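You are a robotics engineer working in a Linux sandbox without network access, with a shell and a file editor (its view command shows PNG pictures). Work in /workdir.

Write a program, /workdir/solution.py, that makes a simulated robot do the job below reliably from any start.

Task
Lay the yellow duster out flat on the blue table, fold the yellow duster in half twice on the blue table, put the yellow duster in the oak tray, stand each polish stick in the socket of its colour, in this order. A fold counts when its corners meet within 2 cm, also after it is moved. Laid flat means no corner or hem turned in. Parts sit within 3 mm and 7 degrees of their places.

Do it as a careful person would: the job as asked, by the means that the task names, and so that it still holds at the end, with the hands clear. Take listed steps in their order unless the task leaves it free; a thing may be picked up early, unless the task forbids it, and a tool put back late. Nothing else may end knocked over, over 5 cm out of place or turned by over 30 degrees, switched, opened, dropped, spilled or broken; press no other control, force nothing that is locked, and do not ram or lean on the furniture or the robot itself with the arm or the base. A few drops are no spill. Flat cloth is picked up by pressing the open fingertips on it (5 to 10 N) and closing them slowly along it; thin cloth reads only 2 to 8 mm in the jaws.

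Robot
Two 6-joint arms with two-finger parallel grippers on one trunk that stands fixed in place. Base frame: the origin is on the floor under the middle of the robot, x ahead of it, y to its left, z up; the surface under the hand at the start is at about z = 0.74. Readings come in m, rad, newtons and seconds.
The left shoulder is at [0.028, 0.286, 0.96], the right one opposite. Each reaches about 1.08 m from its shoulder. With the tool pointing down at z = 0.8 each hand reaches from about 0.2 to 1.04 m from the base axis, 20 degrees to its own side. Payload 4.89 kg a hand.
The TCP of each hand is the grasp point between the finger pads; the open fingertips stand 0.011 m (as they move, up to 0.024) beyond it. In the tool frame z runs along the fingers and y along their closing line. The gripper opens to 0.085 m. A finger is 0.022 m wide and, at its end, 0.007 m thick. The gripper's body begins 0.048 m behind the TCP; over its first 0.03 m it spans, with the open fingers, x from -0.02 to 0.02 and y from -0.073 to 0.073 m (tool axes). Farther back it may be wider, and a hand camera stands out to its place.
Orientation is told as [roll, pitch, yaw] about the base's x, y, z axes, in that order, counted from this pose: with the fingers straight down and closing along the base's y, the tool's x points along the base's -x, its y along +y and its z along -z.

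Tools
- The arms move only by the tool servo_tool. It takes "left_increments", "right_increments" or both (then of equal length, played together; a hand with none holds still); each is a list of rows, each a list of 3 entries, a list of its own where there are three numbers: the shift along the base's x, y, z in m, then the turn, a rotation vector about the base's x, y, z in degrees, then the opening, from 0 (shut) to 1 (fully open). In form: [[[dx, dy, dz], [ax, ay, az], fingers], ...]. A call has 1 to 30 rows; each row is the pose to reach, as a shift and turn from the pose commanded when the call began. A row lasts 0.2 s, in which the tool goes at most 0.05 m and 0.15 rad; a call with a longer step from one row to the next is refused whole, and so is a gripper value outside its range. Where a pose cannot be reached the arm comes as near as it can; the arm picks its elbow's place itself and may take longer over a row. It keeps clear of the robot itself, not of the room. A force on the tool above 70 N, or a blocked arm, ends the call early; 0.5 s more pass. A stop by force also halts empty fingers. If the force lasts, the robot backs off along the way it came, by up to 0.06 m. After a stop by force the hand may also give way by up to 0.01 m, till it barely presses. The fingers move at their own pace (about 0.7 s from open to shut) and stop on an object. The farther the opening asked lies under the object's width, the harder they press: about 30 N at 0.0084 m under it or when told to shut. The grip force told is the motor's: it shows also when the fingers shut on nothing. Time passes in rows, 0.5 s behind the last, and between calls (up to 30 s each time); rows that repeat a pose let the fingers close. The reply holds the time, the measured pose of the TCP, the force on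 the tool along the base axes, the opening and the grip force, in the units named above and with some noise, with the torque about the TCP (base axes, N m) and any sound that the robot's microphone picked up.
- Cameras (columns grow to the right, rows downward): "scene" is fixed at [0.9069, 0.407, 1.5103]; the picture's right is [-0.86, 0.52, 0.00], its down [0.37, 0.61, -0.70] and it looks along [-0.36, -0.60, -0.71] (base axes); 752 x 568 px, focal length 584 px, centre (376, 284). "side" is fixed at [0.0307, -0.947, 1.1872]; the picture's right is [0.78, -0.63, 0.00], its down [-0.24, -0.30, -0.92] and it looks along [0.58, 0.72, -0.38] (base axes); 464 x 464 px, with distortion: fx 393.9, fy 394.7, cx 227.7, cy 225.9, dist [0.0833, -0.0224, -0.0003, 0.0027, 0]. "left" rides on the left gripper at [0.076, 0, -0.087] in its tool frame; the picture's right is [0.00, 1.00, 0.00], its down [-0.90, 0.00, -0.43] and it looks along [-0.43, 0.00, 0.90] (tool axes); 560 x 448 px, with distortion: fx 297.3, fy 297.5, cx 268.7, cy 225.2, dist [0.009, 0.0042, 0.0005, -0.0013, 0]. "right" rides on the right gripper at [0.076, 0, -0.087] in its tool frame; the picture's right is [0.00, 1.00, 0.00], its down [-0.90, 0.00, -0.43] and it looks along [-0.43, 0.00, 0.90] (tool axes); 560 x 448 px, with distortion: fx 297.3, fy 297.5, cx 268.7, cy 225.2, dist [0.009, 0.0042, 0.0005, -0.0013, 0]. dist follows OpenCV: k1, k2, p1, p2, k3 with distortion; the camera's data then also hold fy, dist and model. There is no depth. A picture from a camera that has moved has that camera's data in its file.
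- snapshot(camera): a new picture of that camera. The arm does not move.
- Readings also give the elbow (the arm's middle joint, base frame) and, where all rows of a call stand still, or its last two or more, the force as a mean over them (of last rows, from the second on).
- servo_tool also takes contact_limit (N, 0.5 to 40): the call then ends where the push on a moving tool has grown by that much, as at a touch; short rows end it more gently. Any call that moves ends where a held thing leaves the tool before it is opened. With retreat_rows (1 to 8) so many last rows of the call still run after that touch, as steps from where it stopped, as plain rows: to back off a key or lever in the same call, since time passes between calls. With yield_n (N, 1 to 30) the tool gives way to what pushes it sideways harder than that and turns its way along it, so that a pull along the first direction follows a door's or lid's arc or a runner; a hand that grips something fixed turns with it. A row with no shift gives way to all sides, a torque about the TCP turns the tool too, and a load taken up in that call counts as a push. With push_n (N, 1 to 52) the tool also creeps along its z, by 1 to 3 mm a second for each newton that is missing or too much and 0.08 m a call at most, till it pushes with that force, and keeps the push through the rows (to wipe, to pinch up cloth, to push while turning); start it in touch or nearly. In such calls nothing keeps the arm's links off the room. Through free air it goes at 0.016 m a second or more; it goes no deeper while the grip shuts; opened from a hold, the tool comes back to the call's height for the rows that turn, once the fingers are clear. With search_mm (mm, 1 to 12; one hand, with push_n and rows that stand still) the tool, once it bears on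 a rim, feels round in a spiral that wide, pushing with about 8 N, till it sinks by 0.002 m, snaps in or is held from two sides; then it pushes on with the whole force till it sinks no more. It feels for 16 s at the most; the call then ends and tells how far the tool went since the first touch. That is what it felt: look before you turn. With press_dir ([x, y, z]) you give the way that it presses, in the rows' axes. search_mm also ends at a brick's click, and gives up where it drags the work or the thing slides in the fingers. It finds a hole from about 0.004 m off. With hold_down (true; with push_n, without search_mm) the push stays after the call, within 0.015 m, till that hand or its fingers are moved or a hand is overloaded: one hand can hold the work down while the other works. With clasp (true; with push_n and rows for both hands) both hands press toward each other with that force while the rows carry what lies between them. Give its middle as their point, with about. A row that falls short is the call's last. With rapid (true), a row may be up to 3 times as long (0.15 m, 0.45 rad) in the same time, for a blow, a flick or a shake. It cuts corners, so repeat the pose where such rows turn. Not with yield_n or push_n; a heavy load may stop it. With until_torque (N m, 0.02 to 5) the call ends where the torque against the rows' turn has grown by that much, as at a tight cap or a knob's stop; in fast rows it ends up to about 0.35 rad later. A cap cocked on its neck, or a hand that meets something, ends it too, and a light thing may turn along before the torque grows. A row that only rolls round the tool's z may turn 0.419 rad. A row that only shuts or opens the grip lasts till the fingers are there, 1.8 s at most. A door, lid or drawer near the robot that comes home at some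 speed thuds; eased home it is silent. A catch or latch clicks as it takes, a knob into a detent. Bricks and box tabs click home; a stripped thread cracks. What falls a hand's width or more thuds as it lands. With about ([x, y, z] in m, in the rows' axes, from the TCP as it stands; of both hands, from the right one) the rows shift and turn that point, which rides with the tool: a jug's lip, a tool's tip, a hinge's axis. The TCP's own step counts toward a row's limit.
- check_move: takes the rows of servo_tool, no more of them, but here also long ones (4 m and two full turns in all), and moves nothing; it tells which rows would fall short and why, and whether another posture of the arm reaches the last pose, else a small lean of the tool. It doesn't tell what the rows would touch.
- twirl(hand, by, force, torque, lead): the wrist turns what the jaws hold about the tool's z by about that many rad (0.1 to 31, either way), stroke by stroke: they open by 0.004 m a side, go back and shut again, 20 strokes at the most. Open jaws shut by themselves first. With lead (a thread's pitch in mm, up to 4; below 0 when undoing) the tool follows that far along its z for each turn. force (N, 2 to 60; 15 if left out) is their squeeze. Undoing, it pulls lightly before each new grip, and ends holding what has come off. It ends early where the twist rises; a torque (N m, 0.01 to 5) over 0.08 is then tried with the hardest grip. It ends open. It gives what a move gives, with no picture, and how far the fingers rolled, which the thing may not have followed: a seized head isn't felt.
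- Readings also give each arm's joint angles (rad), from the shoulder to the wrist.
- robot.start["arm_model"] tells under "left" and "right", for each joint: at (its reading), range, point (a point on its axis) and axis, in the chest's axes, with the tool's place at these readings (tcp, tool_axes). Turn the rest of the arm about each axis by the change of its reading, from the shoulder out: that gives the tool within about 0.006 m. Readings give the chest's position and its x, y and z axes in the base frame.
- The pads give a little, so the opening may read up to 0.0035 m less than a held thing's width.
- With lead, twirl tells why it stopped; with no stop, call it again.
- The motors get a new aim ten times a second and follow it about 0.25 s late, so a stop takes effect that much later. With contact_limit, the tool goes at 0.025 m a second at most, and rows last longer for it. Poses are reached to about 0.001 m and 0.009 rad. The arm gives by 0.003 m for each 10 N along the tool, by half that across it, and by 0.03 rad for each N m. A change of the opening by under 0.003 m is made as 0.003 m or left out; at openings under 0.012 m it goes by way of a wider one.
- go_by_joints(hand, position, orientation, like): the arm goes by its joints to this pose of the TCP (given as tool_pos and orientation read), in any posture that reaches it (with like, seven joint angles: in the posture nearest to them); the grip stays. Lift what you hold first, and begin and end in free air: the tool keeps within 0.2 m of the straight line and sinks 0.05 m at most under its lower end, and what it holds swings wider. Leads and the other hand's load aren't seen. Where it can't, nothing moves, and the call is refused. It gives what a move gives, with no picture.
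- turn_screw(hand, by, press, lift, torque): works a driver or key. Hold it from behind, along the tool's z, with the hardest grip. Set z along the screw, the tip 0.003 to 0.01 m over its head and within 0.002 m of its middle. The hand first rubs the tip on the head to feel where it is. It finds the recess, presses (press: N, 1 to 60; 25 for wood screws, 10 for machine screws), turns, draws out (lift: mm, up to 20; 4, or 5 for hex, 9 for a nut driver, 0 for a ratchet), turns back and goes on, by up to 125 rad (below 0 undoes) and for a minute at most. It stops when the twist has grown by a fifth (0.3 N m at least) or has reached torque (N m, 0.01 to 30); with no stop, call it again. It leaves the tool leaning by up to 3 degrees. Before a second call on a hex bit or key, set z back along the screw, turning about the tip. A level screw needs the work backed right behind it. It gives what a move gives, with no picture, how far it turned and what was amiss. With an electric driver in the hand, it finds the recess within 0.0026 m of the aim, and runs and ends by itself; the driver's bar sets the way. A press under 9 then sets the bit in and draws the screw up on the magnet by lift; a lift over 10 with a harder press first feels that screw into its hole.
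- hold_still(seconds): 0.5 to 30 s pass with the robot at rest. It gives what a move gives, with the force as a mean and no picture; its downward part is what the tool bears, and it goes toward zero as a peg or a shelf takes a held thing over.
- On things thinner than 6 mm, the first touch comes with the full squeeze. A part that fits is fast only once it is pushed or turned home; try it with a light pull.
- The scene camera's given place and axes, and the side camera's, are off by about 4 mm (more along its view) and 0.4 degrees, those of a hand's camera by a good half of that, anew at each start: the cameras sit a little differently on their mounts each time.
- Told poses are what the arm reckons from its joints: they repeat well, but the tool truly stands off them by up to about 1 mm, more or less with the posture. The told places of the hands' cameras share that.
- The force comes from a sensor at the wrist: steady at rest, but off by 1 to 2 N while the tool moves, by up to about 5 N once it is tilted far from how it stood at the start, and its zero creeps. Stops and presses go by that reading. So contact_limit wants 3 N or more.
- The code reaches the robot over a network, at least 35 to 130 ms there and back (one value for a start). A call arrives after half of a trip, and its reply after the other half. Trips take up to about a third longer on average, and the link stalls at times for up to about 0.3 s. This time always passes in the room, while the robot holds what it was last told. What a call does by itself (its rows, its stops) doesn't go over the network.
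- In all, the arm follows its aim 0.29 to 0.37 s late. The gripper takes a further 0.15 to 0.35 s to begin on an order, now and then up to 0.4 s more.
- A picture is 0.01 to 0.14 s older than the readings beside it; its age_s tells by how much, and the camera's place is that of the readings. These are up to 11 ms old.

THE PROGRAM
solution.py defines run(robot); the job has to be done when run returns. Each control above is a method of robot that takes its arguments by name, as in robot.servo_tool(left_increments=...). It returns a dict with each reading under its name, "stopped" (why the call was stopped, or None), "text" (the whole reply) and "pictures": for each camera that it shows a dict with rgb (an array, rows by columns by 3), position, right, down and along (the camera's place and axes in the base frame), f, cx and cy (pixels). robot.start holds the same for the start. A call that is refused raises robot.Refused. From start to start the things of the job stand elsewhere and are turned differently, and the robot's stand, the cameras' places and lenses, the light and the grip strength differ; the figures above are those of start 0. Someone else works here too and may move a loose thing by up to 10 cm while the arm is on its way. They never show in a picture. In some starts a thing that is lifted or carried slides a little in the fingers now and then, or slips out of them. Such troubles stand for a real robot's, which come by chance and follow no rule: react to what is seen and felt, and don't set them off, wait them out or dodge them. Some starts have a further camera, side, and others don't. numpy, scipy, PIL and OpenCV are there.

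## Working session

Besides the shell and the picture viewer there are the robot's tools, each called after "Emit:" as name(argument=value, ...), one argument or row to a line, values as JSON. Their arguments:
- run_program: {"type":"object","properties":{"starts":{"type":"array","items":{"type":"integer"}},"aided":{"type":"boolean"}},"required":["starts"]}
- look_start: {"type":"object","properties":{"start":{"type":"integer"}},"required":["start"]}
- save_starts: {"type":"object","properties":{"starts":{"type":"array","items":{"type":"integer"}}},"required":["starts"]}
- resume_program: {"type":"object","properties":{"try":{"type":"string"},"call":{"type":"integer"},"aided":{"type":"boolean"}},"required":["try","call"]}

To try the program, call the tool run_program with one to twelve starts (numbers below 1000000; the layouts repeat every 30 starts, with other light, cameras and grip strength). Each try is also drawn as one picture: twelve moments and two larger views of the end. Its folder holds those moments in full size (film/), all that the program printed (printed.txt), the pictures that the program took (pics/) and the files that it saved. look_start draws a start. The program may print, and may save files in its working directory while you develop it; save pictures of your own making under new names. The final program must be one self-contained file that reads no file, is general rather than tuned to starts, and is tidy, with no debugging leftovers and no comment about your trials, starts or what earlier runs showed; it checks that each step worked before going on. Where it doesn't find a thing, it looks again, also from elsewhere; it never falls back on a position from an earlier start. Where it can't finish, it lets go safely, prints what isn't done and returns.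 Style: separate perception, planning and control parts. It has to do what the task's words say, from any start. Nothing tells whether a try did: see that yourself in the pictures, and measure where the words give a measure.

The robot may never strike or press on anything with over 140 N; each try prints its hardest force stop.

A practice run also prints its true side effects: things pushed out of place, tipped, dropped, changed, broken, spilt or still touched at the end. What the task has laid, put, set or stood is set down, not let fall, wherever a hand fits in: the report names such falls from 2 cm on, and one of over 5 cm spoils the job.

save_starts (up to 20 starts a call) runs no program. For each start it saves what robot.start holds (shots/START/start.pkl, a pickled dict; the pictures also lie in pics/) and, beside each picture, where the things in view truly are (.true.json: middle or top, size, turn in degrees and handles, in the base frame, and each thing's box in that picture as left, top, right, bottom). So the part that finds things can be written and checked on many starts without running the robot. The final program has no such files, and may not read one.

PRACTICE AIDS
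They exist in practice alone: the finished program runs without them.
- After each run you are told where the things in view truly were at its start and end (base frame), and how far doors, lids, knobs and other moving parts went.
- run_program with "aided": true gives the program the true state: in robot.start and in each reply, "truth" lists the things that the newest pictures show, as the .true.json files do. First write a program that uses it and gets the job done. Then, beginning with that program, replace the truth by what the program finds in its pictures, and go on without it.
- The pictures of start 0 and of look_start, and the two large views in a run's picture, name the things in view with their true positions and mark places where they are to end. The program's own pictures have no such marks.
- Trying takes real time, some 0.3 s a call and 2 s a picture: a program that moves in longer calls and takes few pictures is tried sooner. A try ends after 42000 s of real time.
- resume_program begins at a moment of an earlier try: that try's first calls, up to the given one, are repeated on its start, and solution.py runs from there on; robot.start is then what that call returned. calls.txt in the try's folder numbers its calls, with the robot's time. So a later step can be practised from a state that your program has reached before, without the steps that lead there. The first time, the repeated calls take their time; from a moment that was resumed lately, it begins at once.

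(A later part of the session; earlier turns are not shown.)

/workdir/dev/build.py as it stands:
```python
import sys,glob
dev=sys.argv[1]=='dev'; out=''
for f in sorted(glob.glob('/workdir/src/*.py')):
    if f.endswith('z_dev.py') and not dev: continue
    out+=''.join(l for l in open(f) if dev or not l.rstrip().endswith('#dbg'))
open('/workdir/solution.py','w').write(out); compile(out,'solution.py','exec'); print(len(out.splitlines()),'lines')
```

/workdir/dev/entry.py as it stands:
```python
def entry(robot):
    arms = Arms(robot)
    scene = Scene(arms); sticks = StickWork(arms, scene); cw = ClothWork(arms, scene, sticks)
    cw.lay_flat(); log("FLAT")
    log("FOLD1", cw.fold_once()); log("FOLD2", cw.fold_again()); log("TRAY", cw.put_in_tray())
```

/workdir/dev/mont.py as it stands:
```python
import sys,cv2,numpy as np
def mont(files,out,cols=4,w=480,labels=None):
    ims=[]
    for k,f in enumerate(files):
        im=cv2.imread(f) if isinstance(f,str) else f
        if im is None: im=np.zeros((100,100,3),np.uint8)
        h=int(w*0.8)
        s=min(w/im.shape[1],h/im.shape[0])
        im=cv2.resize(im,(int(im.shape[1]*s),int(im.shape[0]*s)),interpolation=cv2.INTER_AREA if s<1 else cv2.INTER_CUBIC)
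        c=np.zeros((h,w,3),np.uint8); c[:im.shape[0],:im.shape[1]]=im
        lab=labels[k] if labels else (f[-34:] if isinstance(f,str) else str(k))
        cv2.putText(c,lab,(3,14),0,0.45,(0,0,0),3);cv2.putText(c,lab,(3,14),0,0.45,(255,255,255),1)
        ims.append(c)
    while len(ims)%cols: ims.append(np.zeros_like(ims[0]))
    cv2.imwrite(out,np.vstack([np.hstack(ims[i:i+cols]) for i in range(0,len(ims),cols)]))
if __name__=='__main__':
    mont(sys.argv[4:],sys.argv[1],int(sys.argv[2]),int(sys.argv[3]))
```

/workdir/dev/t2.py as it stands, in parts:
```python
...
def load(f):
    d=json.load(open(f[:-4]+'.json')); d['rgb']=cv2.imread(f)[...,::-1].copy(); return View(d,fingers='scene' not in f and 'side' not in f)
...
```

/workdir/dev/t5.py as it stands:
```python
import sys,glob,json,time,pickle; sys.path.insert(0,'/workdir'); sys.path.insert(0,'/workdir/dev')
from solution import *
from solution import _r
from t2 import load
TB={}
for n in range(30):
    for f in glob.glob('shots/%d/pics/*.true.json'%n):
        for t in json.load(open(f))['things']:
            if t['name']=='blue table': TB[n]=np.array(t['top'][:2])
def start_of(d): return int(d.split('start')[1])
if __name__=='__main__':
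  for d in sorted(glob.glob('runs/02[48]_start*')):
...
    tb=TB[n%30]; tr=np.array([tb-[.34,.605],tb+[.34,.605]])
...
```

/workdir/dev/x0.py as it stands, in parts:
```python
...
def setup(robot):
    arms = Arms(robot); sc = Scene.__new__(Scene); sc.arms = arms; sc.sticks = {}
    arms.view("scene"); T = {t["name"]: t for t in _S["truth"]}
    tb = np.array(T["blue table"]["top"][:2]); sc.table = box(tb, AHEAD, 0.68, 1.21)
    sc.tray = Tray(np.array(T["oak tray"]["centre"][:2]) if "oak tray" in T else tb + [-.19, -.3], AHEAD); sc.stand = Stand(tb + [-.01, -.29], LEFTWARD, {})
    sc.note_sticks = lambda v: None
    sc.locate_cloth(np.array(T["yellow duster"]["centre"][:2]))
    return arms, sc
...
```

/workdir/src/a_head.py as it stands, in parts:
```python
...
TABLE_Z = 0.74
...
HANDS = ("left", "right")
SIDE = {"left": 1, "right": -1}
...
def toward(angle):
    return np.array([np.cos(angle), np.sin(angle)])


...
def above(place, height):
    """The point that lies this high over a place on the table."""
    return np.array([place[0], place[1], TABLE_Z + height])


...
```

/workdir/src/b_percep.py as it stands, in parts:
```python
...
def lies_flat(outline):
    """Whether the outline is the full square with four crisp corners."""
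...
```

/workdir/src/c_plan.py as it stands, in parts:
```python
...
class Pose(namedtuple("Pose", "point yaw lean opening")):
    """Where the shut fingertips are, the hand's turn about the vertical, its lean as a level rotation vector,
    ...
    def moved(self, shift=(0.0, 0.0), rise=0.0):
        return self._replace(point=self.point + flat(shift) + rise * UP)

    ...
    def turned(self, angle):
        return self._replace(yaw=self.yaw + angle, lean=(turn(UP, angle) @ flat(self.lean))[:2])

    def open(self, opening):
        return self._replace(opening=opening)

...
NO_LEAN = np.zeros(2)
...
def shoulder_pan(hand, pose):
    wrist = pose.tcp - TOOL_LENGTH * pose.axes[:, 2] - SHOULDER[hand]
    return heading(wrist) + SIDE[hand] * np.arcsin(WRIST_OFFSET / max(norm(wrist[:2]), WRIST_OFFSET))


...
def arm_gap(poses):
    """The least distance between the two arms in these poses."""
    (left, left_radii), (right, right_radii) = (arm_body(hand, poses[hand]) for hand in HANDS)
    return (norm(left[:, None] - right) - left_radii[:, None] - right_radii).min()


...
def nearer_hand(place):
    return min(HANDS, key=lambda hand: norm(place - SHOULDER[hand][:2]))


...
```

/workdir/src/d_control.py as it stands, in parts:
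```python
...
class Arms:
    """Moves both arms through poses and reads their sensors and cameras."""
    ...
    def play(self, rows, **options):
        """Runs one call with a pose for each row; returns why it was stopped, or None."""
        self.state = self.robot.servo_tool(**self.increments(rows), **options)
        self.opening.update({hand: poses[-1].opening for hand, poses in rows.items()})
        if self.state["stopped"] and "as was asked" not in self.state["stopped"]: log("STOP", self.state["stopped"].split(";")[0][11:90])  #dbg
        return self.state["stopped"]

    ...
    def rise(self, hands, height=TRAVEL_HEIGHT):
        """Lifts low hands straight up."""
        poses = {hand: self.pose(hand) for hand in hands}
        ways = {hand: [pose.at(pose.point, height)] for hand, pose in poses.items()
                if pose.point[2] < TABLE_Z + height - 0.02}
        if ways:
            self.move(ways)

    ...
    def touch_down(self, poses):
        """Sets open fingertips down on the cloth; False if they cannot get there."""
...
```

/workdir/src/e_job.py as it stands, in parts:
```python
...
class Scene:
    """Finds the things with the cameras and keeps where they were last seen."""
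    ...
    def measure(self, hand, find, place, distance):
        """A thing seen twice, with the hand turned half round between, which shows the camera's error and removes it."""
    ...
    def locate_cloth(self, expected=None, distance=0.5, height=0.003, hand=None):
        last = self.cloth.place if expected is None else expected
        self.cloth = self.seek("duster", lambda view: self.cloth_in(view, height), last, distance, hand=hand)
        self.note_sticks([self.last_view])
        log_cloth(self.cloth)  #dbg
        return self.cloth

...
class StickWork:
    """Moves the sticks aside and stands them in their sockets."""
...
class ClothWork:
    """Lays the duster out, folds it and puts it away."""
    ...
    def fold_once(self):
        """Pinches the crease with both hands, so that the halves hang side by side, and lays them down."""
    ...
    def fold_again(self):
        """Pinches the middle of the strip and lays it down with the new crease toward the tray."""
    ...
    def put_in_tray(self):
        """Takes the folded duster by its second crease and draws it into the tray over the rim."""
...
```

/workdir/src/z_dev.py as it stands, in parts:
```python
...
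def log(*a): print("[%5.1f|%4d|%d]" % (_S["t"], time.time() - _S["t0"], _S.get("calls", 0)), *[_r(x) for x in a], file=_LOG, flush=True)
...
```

```bash
cd /workdir && cat dev/x0.py dev/show.sh dev/seq.py dev/t2.py dev/t6.py; ls; ls runs | tail -30; tail -3 runs/028_start4/calls.txt; nproc
```

```text
# helpers for cloth experiments (exec'd inside the dev build's namespace)
def setup(robot):
    arms = Arms(robot); sc = Scene.__new__(Scene); sc.arms = arms; sc.sticks = {}
    arms.view("scene"); T = {t["name"]: t for t in _S["truth"]}
    tb = np.array(T["blue table"]["top"][:2]); sc.table = box(tb, AHEAD, 0.68, 1.21)
    sc.tray = Tray(np.array(T["oak tray"]["centre"][:2]) if "oak tray" in T else tb + [-.19, -.3], AHEAD); sc.stand = Stand(tb + [-.01, -.29], LEFTWARD, {})
    sc.note_sticks = lambda v: None
    sc.locate_cloth(np.array(T["yellow duster"]["centre"][:2]))
    return arms, sc
def true_corners(): return np.array(_cloth()["own_corners"])
def press_drag(arms, spots, shift, push=3, opening=0.03, speed=0.06, yaws=None):
    """spots: hand -> place; shift: vector or hand -> vector"""
    shift = shift if isinstance(shift, dict) else {h: shift for h in spots}
    poses = {h: reaching(h, Pose(above(p, 0), (yaws or {}).get(h, 0.0), NO_LEAN, opening)) for h, p in spots.items()}
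    arms.touch_down(poses); st = {h: arms.pose(h) for h in spots}
    n = min(25, int(max(norm(s) for s in shift.values()) / speed / .2) + 1)
    arms.play({h: [st[h]] * 5 + [st[h].moved(shift[h] * k / n) for k in range(1, n + 1)] for h in spots}, push_n=push)
    log("drag", {h: (arms.state[h + "_ft_force"], arms.pose(h).point) for h in spots})
    arms.rise(list(spots))
def edge_pair(o, outward):
    """corner tips (right-hand one, left-hand one) of the edge that faces outward, for laying with that edge ahead"""
    c = o.corners(); k = max(range(4), key=lambda k: -across(unit(c[(k + 1) % 4].place - c[k].place)) @ outward)
    return c[k], c[(k + 1) % 4]
def style_holds(a, b, style, w=0.046, inset=0.014, margin=0.009):
    holds = {}
    for tip, side, key in ((a, 0, "a"), (b, 1, "b")):
        along = tip.sides[side]; inward = across(along) * (1 - 2 * side)
        if style == "A": holds[key] = Hold(tip.place + along * (margin + w / 2) + inward * inset, along, along)
        else: holds[key] = Hold(tip.place + along * inset + inward * (margin + w / 2), inward, np.zeros(2))
    return holds
def hang_lay(arms, sc, a, b, style, flip=False, edge=True, w=0.046, low=0.03, run=0.46, speed=0.1, mid=None, push=7):
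    H = style_holds(a, b, style, w); holds = dict(zip(HANDS if flip else HANDS[::-1], (H["a"], H["b"])))
    line = holds["left"].place - holds["right"].place; ang = wrap(np.pi / 2 - heading(line))
    end = {h: 0.0 if style == "A" else -SIDE[h] * np.pi / 2 for h in HANDS}
    poses = {h: press_pose(h, holds[h], w, end[h] - ang) for h in HANDS}
    log_lift(Lift(holds, poses, 1))
    arms.touch_down(poses); got = arms.pinch(holds, push)
    if len(got) < 2: arms.let_go(HANDS); return None
    cw = ClothWork.__new__(ClothWork); cw.arms = arms; near = sc.table[:, 0].min()
    y = np.clip(0, sc.table[:, 1].min() + 0.7, 1) if mid is None else mid; p = lambda x: np.array([near + x, y])
    cw.swing_round(HANDS, p(0.08 if edge else 0.02), 0.36, ang, end)
    x0 = 0.08 if edge else 0.02
    arms.move({h: [Pose(above(p(x0) + LEFTWARD * SIDE[h] * .19, .36), end[h], NO_LEAN, 0)] for h in HANDS}, contact_limit=3.5)
    half = norm(cw.hand_line()) / 2 - 0.005; log("span", norm(cw.hand_line())); spread = {h: LEFTWARD * SIDE[h] * half for h in HANDS}
    if edge:
        cw.follow([(p(-0.05), 0.36), (p(-0.05), low + 0.02)], spread, end, 0.13); peek(arms, "scene")
        cw.follow([(p(0.0), low), (p(0.2), low)], spread, end, speed); peek(arms, "scene")
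        cw.follow([(p(run), low)], spread, end, speed)
    else:
        peek(arms, "scene"); cw.follow(laying_track(p(0.02), AHEAD, hang_profile(0.36, run)), spread, end, 0.13)
    out = {h: LEFTWARD * SIDE[h] if style == "A" else AHEAD for h in HANDS}
    cw.follow([(p(run), 0.005)], {h: spread[h] - 0.008 * out[h] * (style == "A") for h in HANDS}, end, 0.1)
    down = {h: arms.pose(h) for h in HANDS}
    arms.play({h: [down[h].moved(out[h] * (0.68 if style == "A" else 0.5) * x).open(x) for x in np.linspace(0.014, w, 6)] for h in HANDS})
    arms.rise(HANDS)
    return sc.locate_cloth(p(run - 0.14))
#!/bin/bash
# show.sh run_dir [extra pictures]: compact log and montage
d=runs/$1; shift
cut -c1-200 $d/log.txt | sed 's/^\[ *\([0-9]*\)\.[0-9]|[ 0-9]*|\([0-9]*\)\]/[\1|\2]/; s/, / /g'
python3 dev/mont.py v/a.jpg ${COLS:-4} ${W:-380} $(ls $d/c*.jpg $( [ -n "$1" ] && ls $d/p*_$1.png | tail -n +2 ) | awk -F/ '{print substr($NF,2,3) " " $0}' | sort | cut -d' ' -f2)
import sys,re,glob
for d in sorted(glob.glob('runs/%s_start*'%sys.argv[1]),key=lambda d:int(d.split('start')[1])):
    out=[]
    for l in open(d+'/log.txt'):
        if m:=re.search(r'true open ([\d.]+)',l): out.append('%d'%(float(m[1])*100))
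        elif 'LIFT' in l: out.append(('A' if 'over' in l else 'B') if 'left' in l and 'right' in l else 'one')
        elif m:=re.search(r'\] span ([\d.]+)',l): out.append('(%d)'%(float(m[1])*100))
        elif '] slide' in l: out.append('s')
        elif 'STOP' in l: out.append('!'+('slip' if 'left the tool' in l else 'search' if 'sank' in l else 'STOP'))
        elif 'SHORT' in l: out.append('!short')
        elif m:=re.search(r'\] (FLAT|FOLD\d \w+|TRAY \w+|TROUBLE.*|DONE.*)',l): out.append(m[1])
        elif re.search(r'Error|Trouble:',l): out.append(l.strip()[:70])
    o=[x for i,x in enumerate(out) if i==0 or x!=out[i-1]]
    print(d.split('_')[1],' '.join(o))
import sys,glob,json,pickle,time; sys.path.insert(0,'/workdir')
from solution import *
from solution import _r
def load(f):
    d=json.load(open(f[:-4]+'.json')); d['rgb']=cv2.imread(f)[...,::-1].copy(); return View(d,fingers='scene' not in f and 'side' not in f)
if __name__=='__main__':
  for n in range(0,40,1):
    vs=[load(f) for f in glob.glob('shots/%d/pics/*.png'%n)]; table=find_table(vs); TT={}
    for f in glob.glob('shots/%d/pics/*.true.json'%n): TT.update({t['name']:t for t in json.load(open(f))['things']})
    tb=np.array(TT['blue table']['top'][:2]); st=[s for v in vs if (s:=find_stand(v,table))]
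    tray=Tray(np.array(TT['oak tray']['centre'][:2]),toward(np.radians(TT['oak tray']['yaw']))); stand=Stand(tb+[-.01,-.29],LEFTWARD,{})
    print(n,_r(tb),np.int32((table[[0,2]]-tb).ravel()*1e3),[np.int32((s.place-TT['polish stick stand']['centre'][:2])*1e3).tolist() for s in st],_r(plan_lane(table,tray,stand)))
import sys,glob; sys.path[:0]=['/workdir','/workdir/dev']
from t5 import *
rows=[]
for d in sorted(glob.glob('runs/02[48]_start*')):
    n=start_of(d); tb=TB[n%30]; table=box(tb+[.01,0],AHEAD,.66,1.21); tray=Tray(tb+[-.19,-.3],AHEAD)
    for c in sorted(glob.glob(d+'/c*.jpg')):
        f=glob.glob(d+'/p'+c[-7:-4]+'*.png')[0]; v=load(f); o=find_cloth(v,table,tray)
        T=[t for t in json.load(open(f[:-4]+'.json'))['truth'] if t['name']=='yellow duster'][0]; C=np.array(T['own_corners'])
        g=o.grid; px=np.float32(v.project(np.dstack([g.places,np.full(g.places.shape[:2],.743)]))); im=cv2.remap(cv2.imread(f),px[...,0],px[...,1],cv2.INTER_LINEAR)
        L=np.log(np.float32(im[...,1:]).sum(-1)+8); m=np.float32(o.depths>.004)
        B=lambda s:cv2.GaussianBlur(L*m,(0,0),s)/np.maximum(cv2.GaussianBlur(m,(0,0),s),1e-3)
        R=abs(B(1.5)-B(6))
        for t in o.tips:
            near=(norm(g.places-t.place)<.06)&(m>0); near2=(norm(g.places-t.place)<.035)&(m>0)
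            st=[]
            for sgn in (1,-1):
                k=8
                while k<150:
                    P=o.points[(t.index+sgn*np.arange(3,k+1))%len(o.points)]
                    if gap_to_segment(P,P[0],P[-1]).max()>.004: break
                    k+=2
                st.append(k*.002)
            i=np.argmin(norm(C[:,:2]-t.place))
            rows.append(dict(c=c,ang=t.angle,bl=t.bluntness,r=R[near].mean(),r2=R[near2].mean() if near2.any() else .1,smin=min(st),smax=max(st),d=norm(C[i,:2]-t.place),z=C[i,2]-.74,merit=t.merit,cover=o.cover))
pickle.dump(rows,open('v/tips.pkl','wb'))
dev
pics
runs
shots
solution.py
src
start0
v
013_start1
014_start1
015_start1
016_start1
017_start1
018_start1
019_start1
020_start1
021_start1
022_start1
023_start1
024_start0
024_start1
024_start3
024_start4
024_start5
024_start6
025_start0
026_start0
027_start0
028_start0
028_start1
028_start10
028_start11
028_start3
028_start4
028_start6
028_start7
028_start8
028_start9
212 519.8 s servo_tool
213 522.5 s servo_tool
214 522.6 s snapshot
2
```

```bash
cd /workdir && cat > dev/e15.py <<'EOF'
exec(open("/workdir/dev/x0.py").read())
def twist(arms, o, angle, push=5, opening=0.085):
    hand = nearer_hand(o.place); pan = shoulder_pan(hand, Pose(above(o.place, 0), 0, NO_LEAN, 0))
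    pose = Pose(above(o.place, 0), pan - angle / 2, NO_LEAN, opening)
    arms.touch_down({hand: pose}); st = arms.pose(hand)
    n = int(abs(angle) / 0.13) + 1
    arms.play({hand: [st] * 5 + [st.turned(angle * k / n) for k in range(1, n + 1)]}, push_n=push)
    log("twist", arms.state[hand + "_ft_force"], arms.state[hand + "_ft_torque"]); arms.rise([hand])
def spin(arms, o, a0, a1, r=0.11, push=3):
    def P(a): return {h: Pose(above(o.place + SIDE[h] * r * toward(np.pi / 2 + a), 0), a, NO_LEAN, 0.03) for h in HANDS}
    log("gap", [arm_gap(P(a)) for a in np.linspace(a0, a1, 7)])
    arms.touch_down(P(a0)); z = {h: arms.pose(h).point[2] - TABLE_Z for h in HANDS}
    rows = [P(a) for a in np.r_[[a0] * 5, np.linspace(a0, a1, 22)]]
    arms.play({h: [p[h].moved(rise=z[h]) for p in rows] for h in HANDS}, push_n=push); arms.rise(HANDS)
def entry(robot):
    arms, sc = setup(robot); o = sc.cloth
    twist(arms, o, 2.8); o = sc.locate_cloth()
    spin(arms, o, -0.9, 0.9); o = sc.locate_cloth()
EOF
cp dev/e15.py dev/entry.py; python3 dev/build.py dev
```

```text
1577 lines
```

Emit:
resume_program(
  try="028_start4",
  call=214,
  aided=true,
)

```text
start 4: the program ran to its end; ended at 562 s after 17 calls; force stops 0; side effects: none; picture: runs/029_start4/film.png
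truly, at the start (base frame, m): yellow duster middle [0.487, 0.126, 0.759], its own corners [[0.518, 0.198, 0.741], [0.55, 0.06, 0.741], [0.439, 0.122, 0.789], [0.442, 0.207, 0.741]], 31% lying open; blue table top [0.698, -0.155, 0.74], turned -90.0 degrees; duster tray top [0.5, -0.491, 0.745], turned -81.0 degrees; red polish stick middle [0.719, -0.041, 0.77], turned -43.0 degrees; white polish stick middle [0.745, 0.277, 0.77], turned -23.0 degrees; green polish stick middle [0.696, 0.098, 0.77], turned -79.0 degrees; blue polish stick middle [0.638, 0.259, 0.77], turned 176.0 degrees; polish stick stand middle [0.688, -0.445, 0.754], turned -90.0 degrees; oak tray middle [0.5, -0.491, 0.754], turned -81.0 degrees
truly, at the end (base frame, m): yellow duster middle [0.584, -0.02, 0.748], its own corners [[0.656, 0.13, 0.745], [0.438, 0.067, 0.741], [0.538, -0.206, 0.743], [0.753, -0.072, 0.741]], 68% lying open; blue table top [0.698, -0.155, 0.74], turned -90.0 degrees; duster tray top [0.5, -0.491, 0.745], turned -81.0 degrees; red polish stick middle [0.909, -0.225, 0.77], turned -42.0 degrees; white polish stick middle [0.745, 0.277, 0.77], turned -23.0 degrees; green polish stick middle [0.472, 0.354, 0.77], turned -79.0 degrees; blue polish stick middle [0.552, 0.314, 0.77], turned 175.0 degrees
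```

```bash
cd /workdir && dev/show.sh 029_start4
```

```text
[527|3] CLOTH pic2 cover 1.01 rect 301 x 297 fill 0.98 whole 1 sides [286 292 291 294] diag [412 411] blunt [1 2 2 2] ang [97 90 86 91]
[527|3]    true open 1.00 top 9 gaps [294 414 295 288 413 294] z [3 5 4 1]
[539|6] twist [-0.7 1.5 6.5] [-0.18 0.02 -0.1]
[542|9] CLOTH pic3 cover 0.58 rect 294 x 215 fill 0.79 whole 1 sides [199 289 207 221] diag [309 340] blunt [1 1 2 2] ang [104 92 88 86]
[542|9]    true open 0.59 top 50 gaps [201 340 223 289 314 211] z [4 1 8 1]
[542|9] gap [0.092 0.092 0.092 0.092 0.092 0.092 0.091]
[562|16] CLOTH pic4 cover 0.66 rect 289 x 257 fill 0.77 whole 1 sides [223 288 250 223] diag [339 354] blunt [1 9 2 2] ang [99 54 90 87]
[562|16]    true open 0.68 top 39 gaps [226 356 224 290 344 253] z [5 1 3 1]
[562|16] END
```

View /workdir/v/a.jpg

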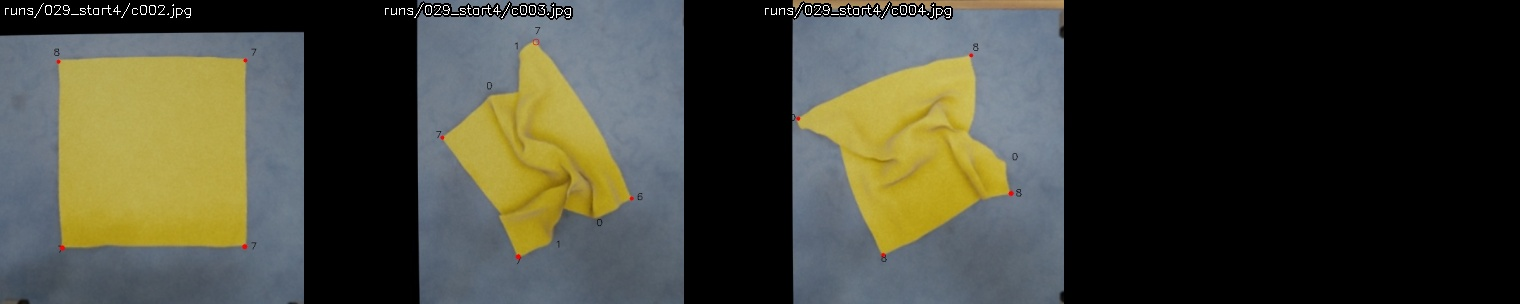

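```bash
cd /workdir && python3 - <<'EOF'
s=open('dev/e15.py').read()
s=s[:s.index('def entry')]+'''def entry(robot):
    arms, sc = setup(robot); o = sc.cloth
    spin(arms, o, -0.785, 0.785, 0.155); o = sc.locate_cloth()
    spin(arms, o, -1.1, 1.1, 0.11); o = sc.locate_cloth()
'''
open('dev/entry.py','w').write(s)
EOF
```

```text
(no output)
```

Emit:
resume_program(
  try="028_start4",
  call=214,
  aided=true,
)

```text
start 4: the program ran to its end; ended at 567 s after 20 calls; force stops 0; side effects: none; picture: runs/030_start4/film.png
truly, at the start (base frame, m): yellow duster middle [0.487, 0.126, 0.759], its own corners [[0.518, 0.198, 0.741], [0.55, 0.06, 0.741], [0.439, 0.122, 0.789], [0.442, 0.207, 0.741]], 31% lying open; blue table top [0.698, -0.155, 0.74], turned -90.0 degrees; duster tray top [0.5, -0.491, 0.745], turned -81.0 degrees; red polish stick middle [0.719, -0.041, 0.77], turned -43.0 degrees; white polish stick middle [0.745, 0.277, 0.77], turned -23.0 degrees; green polish stick middle [0.696, 0.098, 0.77], turned -79.0 degrees; blue polish stick middle [0.638, 0.259, 0.77], turned 176.0 degrees; polish stick stand middle [0.688, -0.445, 0.754], turned -90.0 degrees; oak tray middle [0.5, -0.491, 0.754], turned -81.0 degrees
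truly, at the end (base frame, m): yellow duster middle [0.623, -0.005, 0.741], its own corners [[0.663, 0.198, 0.742], [0.424, 0.038, 0.741], [0.578, -0.206, 0.745], [0.825, -0.052, 0.741]], 100% lying open; blue table top [0.698, -0.155, 0.74], turned -90.0 degrees; duster tray top [0.5, -0.491, 0.745], turned -81.0 degrees; red polish stick middle [0.909, -0.225, 0.77], turned -42.0 degrees; white polish stick middle [0.745, 0.277, 0.77], turned -23.0 degrees; green polish stick middle [0.472, 0.354, 0.77], turned -79.0 degrees; blue polish stick middle [0.552, 0.314, 0.77], turned 175.0 degrees
```

```bash
cd /workdir && dev/show.sh 030_start4
```

```text
[526|3] CLOTH pic2 cover 1.01 rect 302 x 297 fill 0.97 whole 1 sides [286 292 291 295] diag [412 412] blunt [2 2 2 2] ang [95 87 86 87]
[526|3]    true open 1.00 top 9 gaps [294 414 295 288 413 294] z [3 5 4 1]
[526|3] gap [0.18 0.182 0.182 0.182 0.182 0.182 0.179]
[545|10] CLOTH pic3 cover 1.00 rect 301 x 297 fill 0.97 whole 1 sides [285 295 286 291] diag [408 410] blunt [2 3 1 2] ang [88 87 100 95]
[545|10]    true open 1.00 top 8 gaps [289 413 298 293 411 287] z [1 2 5 1]
[545|10] gap [0.072 0.092 0.092 0.092 0.092 0.092 0.071]
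[567|19] CLOTH pic5 cover 1.00 rect 298 x 298 fill 0.97 whole 1 sides [283 284 289 294] diag [404 410] blunt [1 2 3 2] ang [101 95 88 89]
[567|19]    true open 1.00 top 11 gaps [287 412 297 288 410 291] z [2 1 5 1]
[567|19] END
```

View /workdir/v/a.jpg

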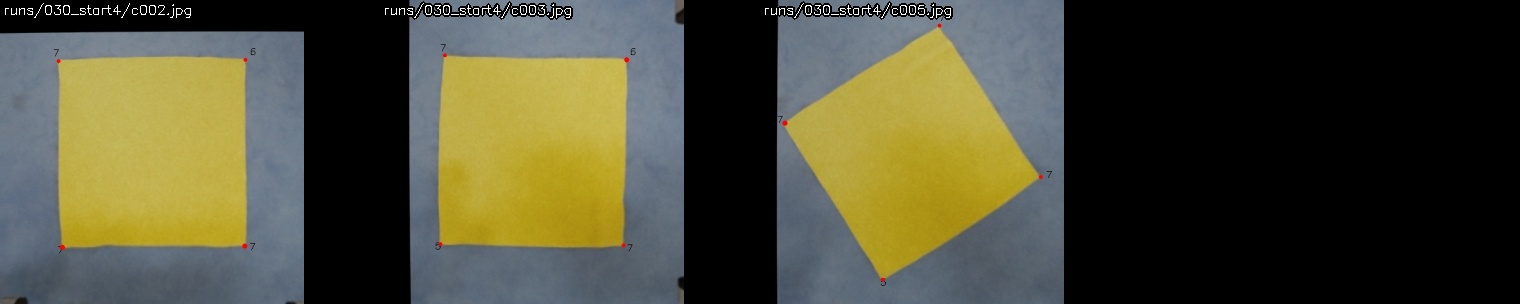

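```bash
cd /workdir
cat > dev/entry.py <<'EOF'
def entry(robot):
    arms = Arms(robot)
    scene = Scene(arms); sticks = StickWork(arms, scene); cw = ClothWork(arms, scene, sticks)
    o = scene.locate_cloth(); log("flat?", lies_flat(o))
    log("FOLD1", cw.fold_once()); log("FOLD2", cw.fold_again()); log("TRAY", cw.put_in_tray())
EOF
```

```text
(no output)
```

Emit:
resume_program(
  try="028_start4",
  call=214,
  aided=true,
)

```text
start 4: the program ran to its end; ended at 674 s after 73 calls; force stops 0; side effects: none; picture: runs/031_start4/film.png
truly, at the start (base frame, m): yellow duster middle [0.487, 0.126, 0.759], its own corners [[0.518, 0.198, 0.741], [0.55, 0.06, 0.741], [0.439, 0.122, 0.789], [0.442, 0.207, 0.741]], 31% lying open; blue table top [0.698, -0.155, 0.74], turned -90.0 degrees; duster tray top [0.5, -0.491, 0.745], turned -81.0 degrees; red polish stick middle [0.719, -0.041, 0.77], turned -43.0 degrees; white polish stick middle [0.745, 0.277, 0.77], turned -23.0 degrees; green polish stick middle [0.696, 0.098, 0.77], turned -79.0 degrees; blue polish stick middle [0.638, 0.259, 0.77], turned 176.0 degrees; polish stick stand middle [0.688, -0.445, 0.754], turned -90.0 degrees; oak tray middle [0.5, -0.491, 0.754], turned -81.0 degrees
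truly, at the end (base frame, m): yellow duster middle [0.496, -0.5, 0.75], its own corners [[0.413, -0.449, 0.747], [0.42, -0.439, 0.746], [0.421, -0.439, 0.748], [0.424, -0.436, 0.749]], 27% lying open; blue table top [0.698, -0.155, 0.74], turned -90.0 degrees; duster tray top [0.5, -0.491, 0.745], turned -81.0 degrees; red polish stick middle [0.909, -0.225, 0.77], turned -42.0 degrees; white polish stick middle [0.745, 0.277, 0.77], turned -23.0 degrees; green polish stick middle [0.472, 0.354, 0.77], turned -79.0 degrees; blue polish stick middle [0.552, 0.314, 0.77], turned 175.0 degrees; oak tray middle [0.5, -0.491, 0.754], turned -81.0 degrees; polish stick stand middle [0.688, -0.445, 0.754], turned -90.0 degrees
```

```bash
cd /workdir && dev/show.sh 031_start4
```

```text
[542|15] stick green [[0.47 0.357] None 0.956] [[0.472 0.354 0.77] 0]
[545|17] table [[0.365 -0.77] [1.045 0.455]] tray [[0.498 -0.492] [0.986 0.164]] stand [0.688 -0.446] {'red': [[0.909 -0.228] None 0.896] 'white': [[0.747 0.279] None 0.906] 'gre
[545|17] [0.365 0.45 0.0]
[547|19] CLOTH pic10 cover 1.01 rect 302 x 297 fill 0.97 whole 1 sides [287 291 294 291] diag [412 410] blunt [2 3 1 0] ang [94 87 88 96]
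[547|19]    true open 1.00 top 9 gaps [294 414 295 288 413 294] z [3 5 4 1]
[547|19] flat? True
[558|24] CLOTH pic12 cover 1.01 rect 302 x 297 fill 0.97 whole 1 sides [287 291 294 291] diag [412 410] blunt [2 3 1 0] ang [94 87 88 96]
[558|24]    true open 1.00 top 9 gaps [294 414 295 288 413 294] z [3 5 4 1]
[577|27] pinch [['left' 0.002 23.9] ['right' 0.002 23.2]]
[592|34] CLOTH pic13 cover 0.51 rect 301 x 153 fill 0.96 whole 1 sides [144 295 148 298] diag [328 333] blunt [3 2 2 2] ang [93 84 84 80]
[592|34]    true open 0.51 top 16 gaps [10 299 298 295 294 6] z [10 1 1 1]
[592|34] FOLD1 True
[604|39] CLOTH pic15 cover 0.51 rect 301 x 153 fill 0.96 whole 1 sides [144 295 148 298] diag [328 333] blunt [3 2 2 2] ang [93 84 84 80]
[604|39]    true open 0.51 top 16 gaps [10 299 298 295 294 6] z [10 1 1 1]
[617|42] pinch [['right' 0.004 26.2]]
[629|48] CLOTH pic16 cover 0.26 rect 161 x 151 fill 0.92 whole 1 sides [134 144 142 158] diag [210 199] blunt [1 1 2 0] ang [90 91 88 127]
[629|48]    true open 0.27 top 22 gaps [8 20 20 12 12 6] z [1 3 2 5]
[629|48] FOLD2 True
[651|63] CLOTH pic24 cover 0.25 rect 159 x 149 fill 0.92 whole 1 sides [131 142 140 157] diag [208 196] blunt [1 1 1 0] ang [89 91 90 125]
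[651|63]    true open 0.27 top 22 gaps [8 20 20 12 12 6] z [1 3 2 5]
[660|66] pinch [['right' 0.005 27.2]]
[673|72] CLOTH pic25 cover 0.25 rect 154 x 150 fill 0.95 whole 1 sides [146 143 145 142] diag [209 199] blunt [1 3 2 2] ang [91 106 83 89]
[673|72]    true open 0.27 top 26 gaps [12 12 17 2 5 4] z [7 6 8 9]
[673|72] TRAY True
[673|72] END
```

View /workdir/v/a.jpg

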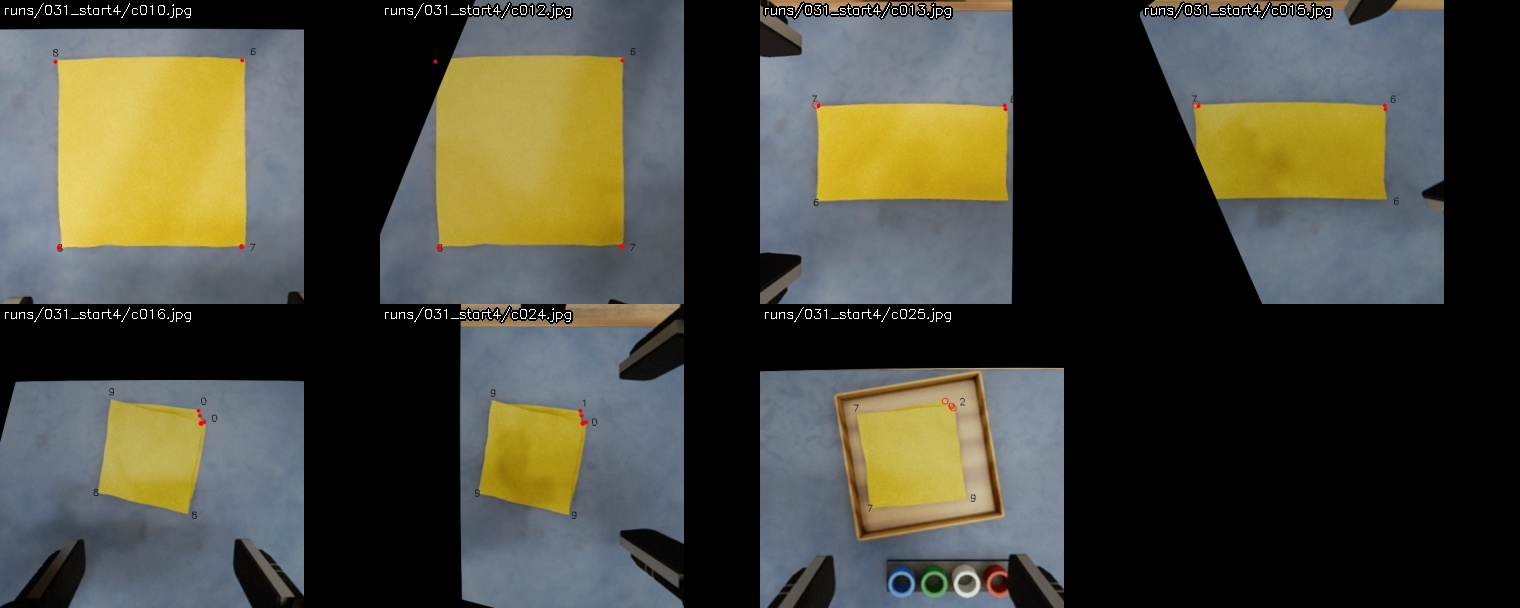

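```bash
cd /workdir
python3 dev/seq.py 028; cat dev/t5.py | head -8; python3 dev/mont.py v/a.jpg 8 240 $(for s in 0 1 6 8; do ls runs/028_start$s/c*.jpg | head -8; done)
```

```text
start0 35 !slip !short !slip 35 B (30) 54 A (19) 79 s 80 A (18) 76 s 75 B (24) 79 s 80 B (23) 74 s 85 B (25) 76 s 86 A (18) 78 s 79 A (18) 76 s 86 <run_path>.Trouble: the duster could not be laid flat
start1 35 B (27) 49 B (28) 59 A (17) 72 A (18) 69 B (18) 73 B (25) 77 s 78 A (17) 77 s 80 B (20) 73 <run_path>.Trouble: the duster could not be laid flat
start3 30 B (24) 45 !slip 45 A (15) 32 B (23) 37 A (31) 53 A (16) 62 A (18) 71 B (19) 71 B (24) 85 s 97 <run_path>.Trouble: the duster could not be laid flat
start4 31 B (21) 37 one 27 B (27) 72 A (18) 69 A (17) 70 A (16) 78 s 78 B (22) 76 s 88 B (26) 89 s 100 <run_path>.Trouble: the duster could not be laid flat
start6 36 B (30) 46 A (14) 74 s 82 A (17) 79 s 82 A (18) 78 s 81 A (17) 78 s 79 A (18) 78 s 80 A (18) 81 s 81 A (17) 79 s 80 <run_path>.Trouble: the duster could not be laid flat
start7 37 one 37 one !STOP 37 one 37 one 37 one 37 one 37 one !STOP 37 one 37 <run_path>.Trouble: the duster could not be laid flat
start8 33 one 33 B (28) 48 A (16) 42 A (26) 33 B (33) 39 one 49 A (25) 44 B 44 <run_path>.Trouble: the duster could not be laid flat
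start9 41 one 35 one 19 one 56 one 53 one 32 one 41 one 41 one 37 <run_path>.Trouble: the duster could not be laid flat
start10 26 !slip 26 one 28 one 51 B (19) !short 66 A (14) 71 A (18) 76 s 78 A (18) 78 s 79 A (18) 76 s 79 A (18) 76 s 79 <run_path>.Trouble: the duster could not be laid flat
start11 33 B 38 B (21) 61 A (20) 51 B !slip (39) 44 one 42 A (26) 33 A (18) 61 A (18) 80 s 80 <run_path>.Trouble: the duster could not be laid flat
import sys,glob,json,time,pickle; sys.path.insert(0,'/workdir'); sys.path.insert(0,'/workdir/dev')
from solution import *
from solution import _r
from t2 import load
TB={}
for n in range(30):
    for f in glob.glob('shots/%d/pics/*.true.json'%n):
        for t in json.load(open(f))['things']:
```

View /workdir/v/a.jpg

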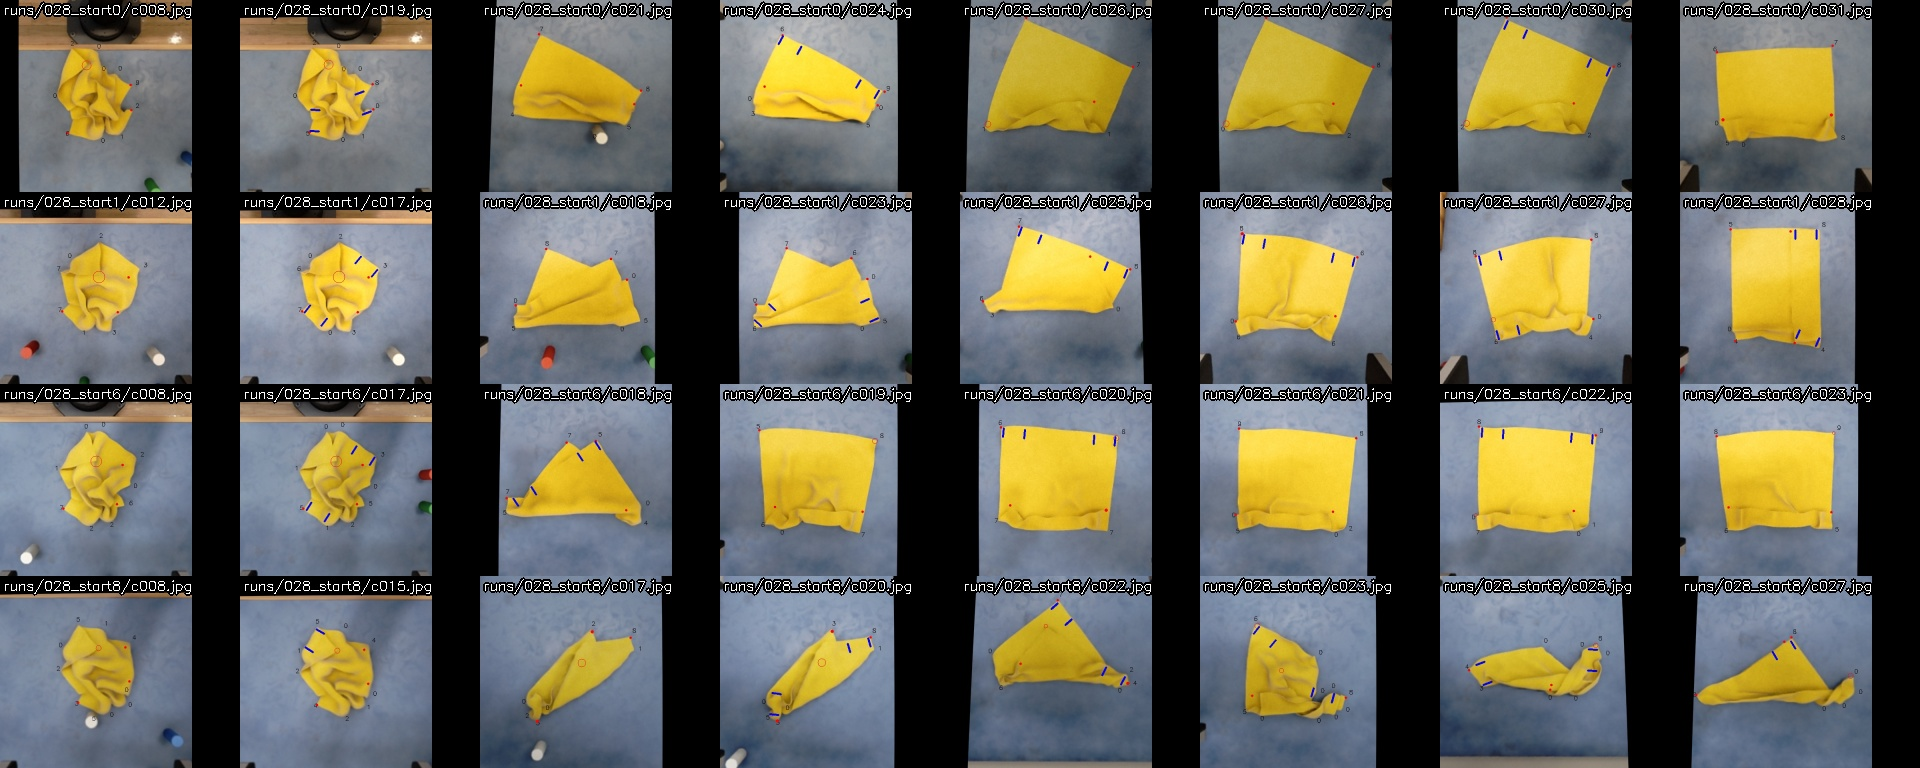

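```bash
cd /workdir && cat dev/t4.py; sed -n 8,20p dev/t5.py; python3 - <<'EOF'
import glob,json,numpy as np
for n in range(30):
    T={}
    for f in glob.glob('shots/%d/pics/*.true.json'%n): T.update({t['name']:t for t in json.load(open(f))['things']})
    tb=T['blue table']['top']; tr=T['oak tray']; st=T['polish stick stand']['centre']; c=T['yellow duster']['centre']
    print(n,'near %.2f ty %.2f tray %.2f %.2f %d stand %.2f %.2f cloth %.2f %.2f'%(tb[0]-.34,tb[1],*tr['centre'][:2],tr['yaw'],*st[:2],*c[:2]))
EOF
```

```text
import sys,glob,json,time; sys.path.insert(0,'/workdir'); sys.path.insert(0,'/workdir/dev')
from solution import *
from solution import _r
from t2 import load
for s in (0,1,3,4,5,6):
    d=f'runs/024_start{s}'; T={t['name']:t for t in json.load(open(glob.glob(d+'/p*_scene.json')[0]))['truth']}
    tb=np.array(T['blue table']['top'][:2]); table=box(tb+[.01,0],AHEAD,.66,1.21); tray=Tray(tb+[-.19,-.3],AHEAD); stand=Stand(tb+[-.01,-.29],LEFTWARD,{})
    lane=plan_lane(table,tray,stand); print(s,_r(lane))
    for c in sorted(glob.glob(d+'/c*.jpg'))[1:5]:
        o=find_cloth(load(glob.glob(d+'/p'+c[-7:-4]+'*.png')[0]),table,tray); t=time.time()
        l=next(two_hand_lifts(o,[],lane,False),None); dp=drag_poses(o,-.1*AHEAD)
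        print('  ',c[-8:-4],'%.2f %.1fs'%(o.cover,time.time()-t),l and (l.turns_over,_r({h:(p.point[:2],p.yaw,l.yaws[h]) for h,p in l.poses.items()})),dp and list(dp))
        for t in json.load(open(f))['things']:
            if t['name']=='blue table': TB[n]=np.array(t['top'][:2])
def start_of(d): return int(d.split('start')[1])
if __name__=='__main__':
  for d in sorted(glob.glob('runs/02[48]_start*')):
    n=start_of(d); fs=sorted(glob.glob('shots/%d/pics/*.png'%n)); first=[load(f) for f in fs[:3]]; vs=[load(f) for f in sorted(glob.glob(d+'/p00[1-4]*.png'))]
    tb=TB[n%30]; tr=np.array([tb-[.34,.605],tb+[.34,.605]])
    print(d[5:],[np.int32((find_table(v)[[0,2]]-tr).ravel()*1e3).tolist() for v in (first,first[:2]+vs)])
0 near 0.36 ty -0.26 tray 0.52 -0.58 -97 stand 0.69 -0.55 cloth 0.49 -0.05
1 near 0.31 ty -0.06 tray 0.46 -0.33 -95 stand 0.64 -0.34 cloth 0.49 0.23Traceback (most recent call last):
  File "<stdin>", line 5, in <module>
KeyError: 'polish stick stand'
```

```bash
cd /workdir && python3 - <<'EOF'
import glob,json,numpy as np
for n in range(30):
    T={}
    for f in glob.glob('shots/%d/pics/*.true.json'%n): T.update({t['name']:t for t in json.load(open(f))['things']})
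    tb=T['blue table']['top']; tr=T['oak tray']; c=T['yellow duster']['centre']
    print('%d: n%.2f ty%.2f tray %.2f %.2f %d c %.2f %.2f'%(n,tb[0]-.34,tb[1],*tr['centre'][:2],tr['yaw']+90,*c[:2]),end=' | ' if n%2==0 else '\n')
EOF
cut -c1-170 runs/028_start9/log.txt | head -12; grep -h "camera offset\|] stand\|] socket\|] touch\|] search" runs/024_start[01]/log.txt | cut -c1-150 | head -40
```

```text
0: n0.36 ty-0.26 tray 0.52 -0.58 -7 c 0.49 -0.05 | 1: n0.31 ty-0.06 tray 0.46 -0.33 -5 c 0.49 0.23
2: n0.51 ty0.34 tray 0.65 0.07 9 c 0.72 0.66 | 3: n0.31 ty-0.06 tray 0.45 -0.39 9 c 0.43 0.18
4: n0.36 ty-0.15 tray 0.50 -0.49 9 c 0.49 0.13 | 5: n0.41 ty-0.15 tray 0.56 -0.43 7 c 0.54 0.13
6: n0.41 ty-0.26 tray 0.55 -0.59 7 c 0.57 0.04 | 7: n0.36 ty-0.26 tray 0.49 -0.58 -1 c 0.46 -0.04
8: n0.36 ty-0.20 tray 0.50 -0.46 -3 c 0.55 0.04 | 9: n0.36 ty0.20 tray 0.51 -0.14 -10 c 0.51 0.48
10: n0.51 ty-0.06 tray 0.65 -0.30 9 c 0.63 0.20 | 11: n0.41 ty-0.10 tray 0.56 -0.44 17 c 0.54 0.21
12: n0.36 ty-0.15 tray 0.52 -0.45 -7 c 0.47 0.14 | 13: n0.41 ty-0.26 tray 0.57 -0.54 -6 c 0.60 0.03
14: n0.46 ty-0.20 tray 0.60 -0.53 5 c 0.58 -0.01 | 15: n0.36 ty-0.01 tray 0.49 -0.24 -4 c 0.48 0.25
16: n0.51 ty-0.26 tray 0.66 -0.49 0 c 0.68 -0.02 | 17: n0.36 ty-0.10 tray 0.53 -0.33 0 c 0.53 0.13
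18: n0.46 ty-0.06 tray 0.58 -0.35 -3 c 0.59 0.20 | 19: n0.36 ty-0.15 tray 0.51 -0.45 11 c 0.58 0.10
20: n0.31 ty-0.10 tray 0.46 -0.34 8 c 0.42 0.20 | 21: n0.36 ty-0.10 tray 0.52 -0.31 -8 c 0.46 0.14
22: n0.41 ty-0.26 tray 0.54 -0.57 -4 c 0.52 -0.00 | 23: n0.41 ty-0.10 tray 0.54 -0.32 0 c 0.53 0.19
24: n0.31 ty-0.10 tray 0.45 -0.38 -10 c 0.44 0.20 | 25: n0.41 ty-0.10 tray 0.53 -0.38 0 c 0.51 0.19
26: n0.41 ty-0.15 tray 0.56 -0.34 -7 c 0.53 0.14 | 27: n0.36 ty-0.10 tray 0.53 -0.44 7 c 0.54 0.21
28: n0.51 ty-0.15 tray 0.64 -0.37 1 c 0.63 0.12 | 29: n0.36 ty-0.01 tray 0.51 -0.33 -14 c 0.54 0.21
[ 23.7|  41|14] table [[0.365, -0.42], [1.045, 0.805]] tray [[0.509, -0.139], [0.986, -0.169]] stand [0.689, -0.094] {'red': [[0.85, 0.602], None, 0.949], 'white': [[0.74
[ 23.7|  41|14] [0.365, 0.45, 0.24]
[ 25.5|  45|16] CLOTH pic8 cover 0.40 rect 219 x 213 fill 0.74 whole 1 sides [149, 223, 181, 116] diag [203, 257] blunt [1, 2, 1, 3] ang [99, 91, 104, 105]
[ 25.5|  45|16]    true open 0.41 top 62 gaps [144, 241, 79, 177, 188, 220] z [14, 1, 1, 1]
[ 28.9|  50|18] stick blue [[0.791, 0.463], None, 0.959] [[0.791, 0.465, 0.77], 0]
[ 28.9|  51|18] shift blue left [[0.791, 0.463, 0.773], 0.0, [0.0, -0.0], 0.046] [0.79, 0.565] 0.006
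[ 35.5|  61|21] grasp left 0.026 42.6
[ 38.7|  68|23] set down [0.2, -0.048, -0.1]
[ 42.6|  75|27] stick blue [[0.79, 0.562], None, 0.955] [[0.79, 0.565, 0.77], 0]
[ 44.9|  80|29] stick green [[0.809, 0.356], None, 0.941] [[0.81, 0.359, 0.77], 0]
[ 44.9|  81|29] shift green left [[0.809, 0.356, 0.773], 0.0, [0.0, -0.0], 0.046] [0.91, 0.365] 0.006
[ 51.9|  92|32] grasp left 0.026 42.5
[ 20.6|  37|14] table [[0.38, -0.87], [1.05, 0.355]] tray [[0.518, -0.582], [0.993, -0.115]] stand [0.689, -0.542] {'red': [[0.798, 0.103], None, 0.94
[365.9|1729|179] camera offset right [0.63, -4.134]
[365.9|1729|179] stand [[0.688, -0.546], [0.016, -1.0], {'red': [0.687, -0.474], 'white': [0.688, -0.522], 'green': [0.689, -0.57], 'blue': [0.69, -0.
[376.4|1748|186] socket white [0.08, 1.245] 0.969
[380.4|1756|188] touch [0.41, 0.041, 0.1] [-0.4, 0.2, 1.2]
[409.7|1817|202] socket blue [-1.136, 2.264] 0.863
[413.0|1825|204] touch [-0.152, 0.058, 17.4] [-0.2, -0.1, -0.5]
[420.9|1846|205] search [-2.238, -0.641, -0.199] t: 420.9
[446.7|1896|218] socket green [-1.181, -0.04] 0.965
[450.0|1904|220] touch [-0.42, -0.311, 17.8] [-1.1, 0.9, 0.6]
[453.1|1913|221] search [-1.268, -0.787, 0.0] t: 453.1
[482.2|1959|235] socket red [0.972, -0.218] 0.965
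[ 31.8|  58|21] table [[0.31, -0.68], [0.995, 0.555]] tray [[0.463, -0.324], [0.996, -0.089]] stand [0.639, -0.342] {'red': [[0.618, 0.07], None, 0.93
[328.4|1633|164] stand [[0.639, -0.342], [-0.003, -1.0], {'red': [0.64, -0.27], 'white': [0.639, -0.318], 'green': [0.639, -0.366], 'blue': [0.639, -0
[338.6|1657|171] socket red [-3.915, -2.008] 0.976
[339.6|1659|173] socket red [0.219, -0.398] 0.973
[343.0|1669|175] touch [0.988, 0.584, 18.2] [-0.1, -0.2, -0.1]
[362.1|1726|176] search [-5.855, 6.472, -0.196] t: 362.1
[404.5|1811|199] socket green [-7.087, 4.665] 0.979
[405.5|1815|201] socket green [0.031, 0.135] 0.981
[408.9|1824|203] touch [0.65, 0.463, 18.5] [0.5, -1.2, 0.3]
[417.5|1845|204] search [2.981, -1.874, -0.298] t: 417.5
[458.7|1910|227] socket white None None
[461.9|1918|229] touch [-0.044, 0.176, 20.6] [-0.1, -0.4, 2.5]
[476.1|1961|230] search [-5.049, 3.214, 0.606] t: 476.1
[520.5|2040|253] socket blue [-3.469, 3.782] 0.918
[521.5|2043|255] socket blue [-0.251, 0.374] 0.919
[524.9|2051|257] touch [0.914, -0.55, 18.5] [0.9, -1.1, -0.2]
[528.1|2061|258] search [2.007, -0.803, 0.3] t: 528.1
```

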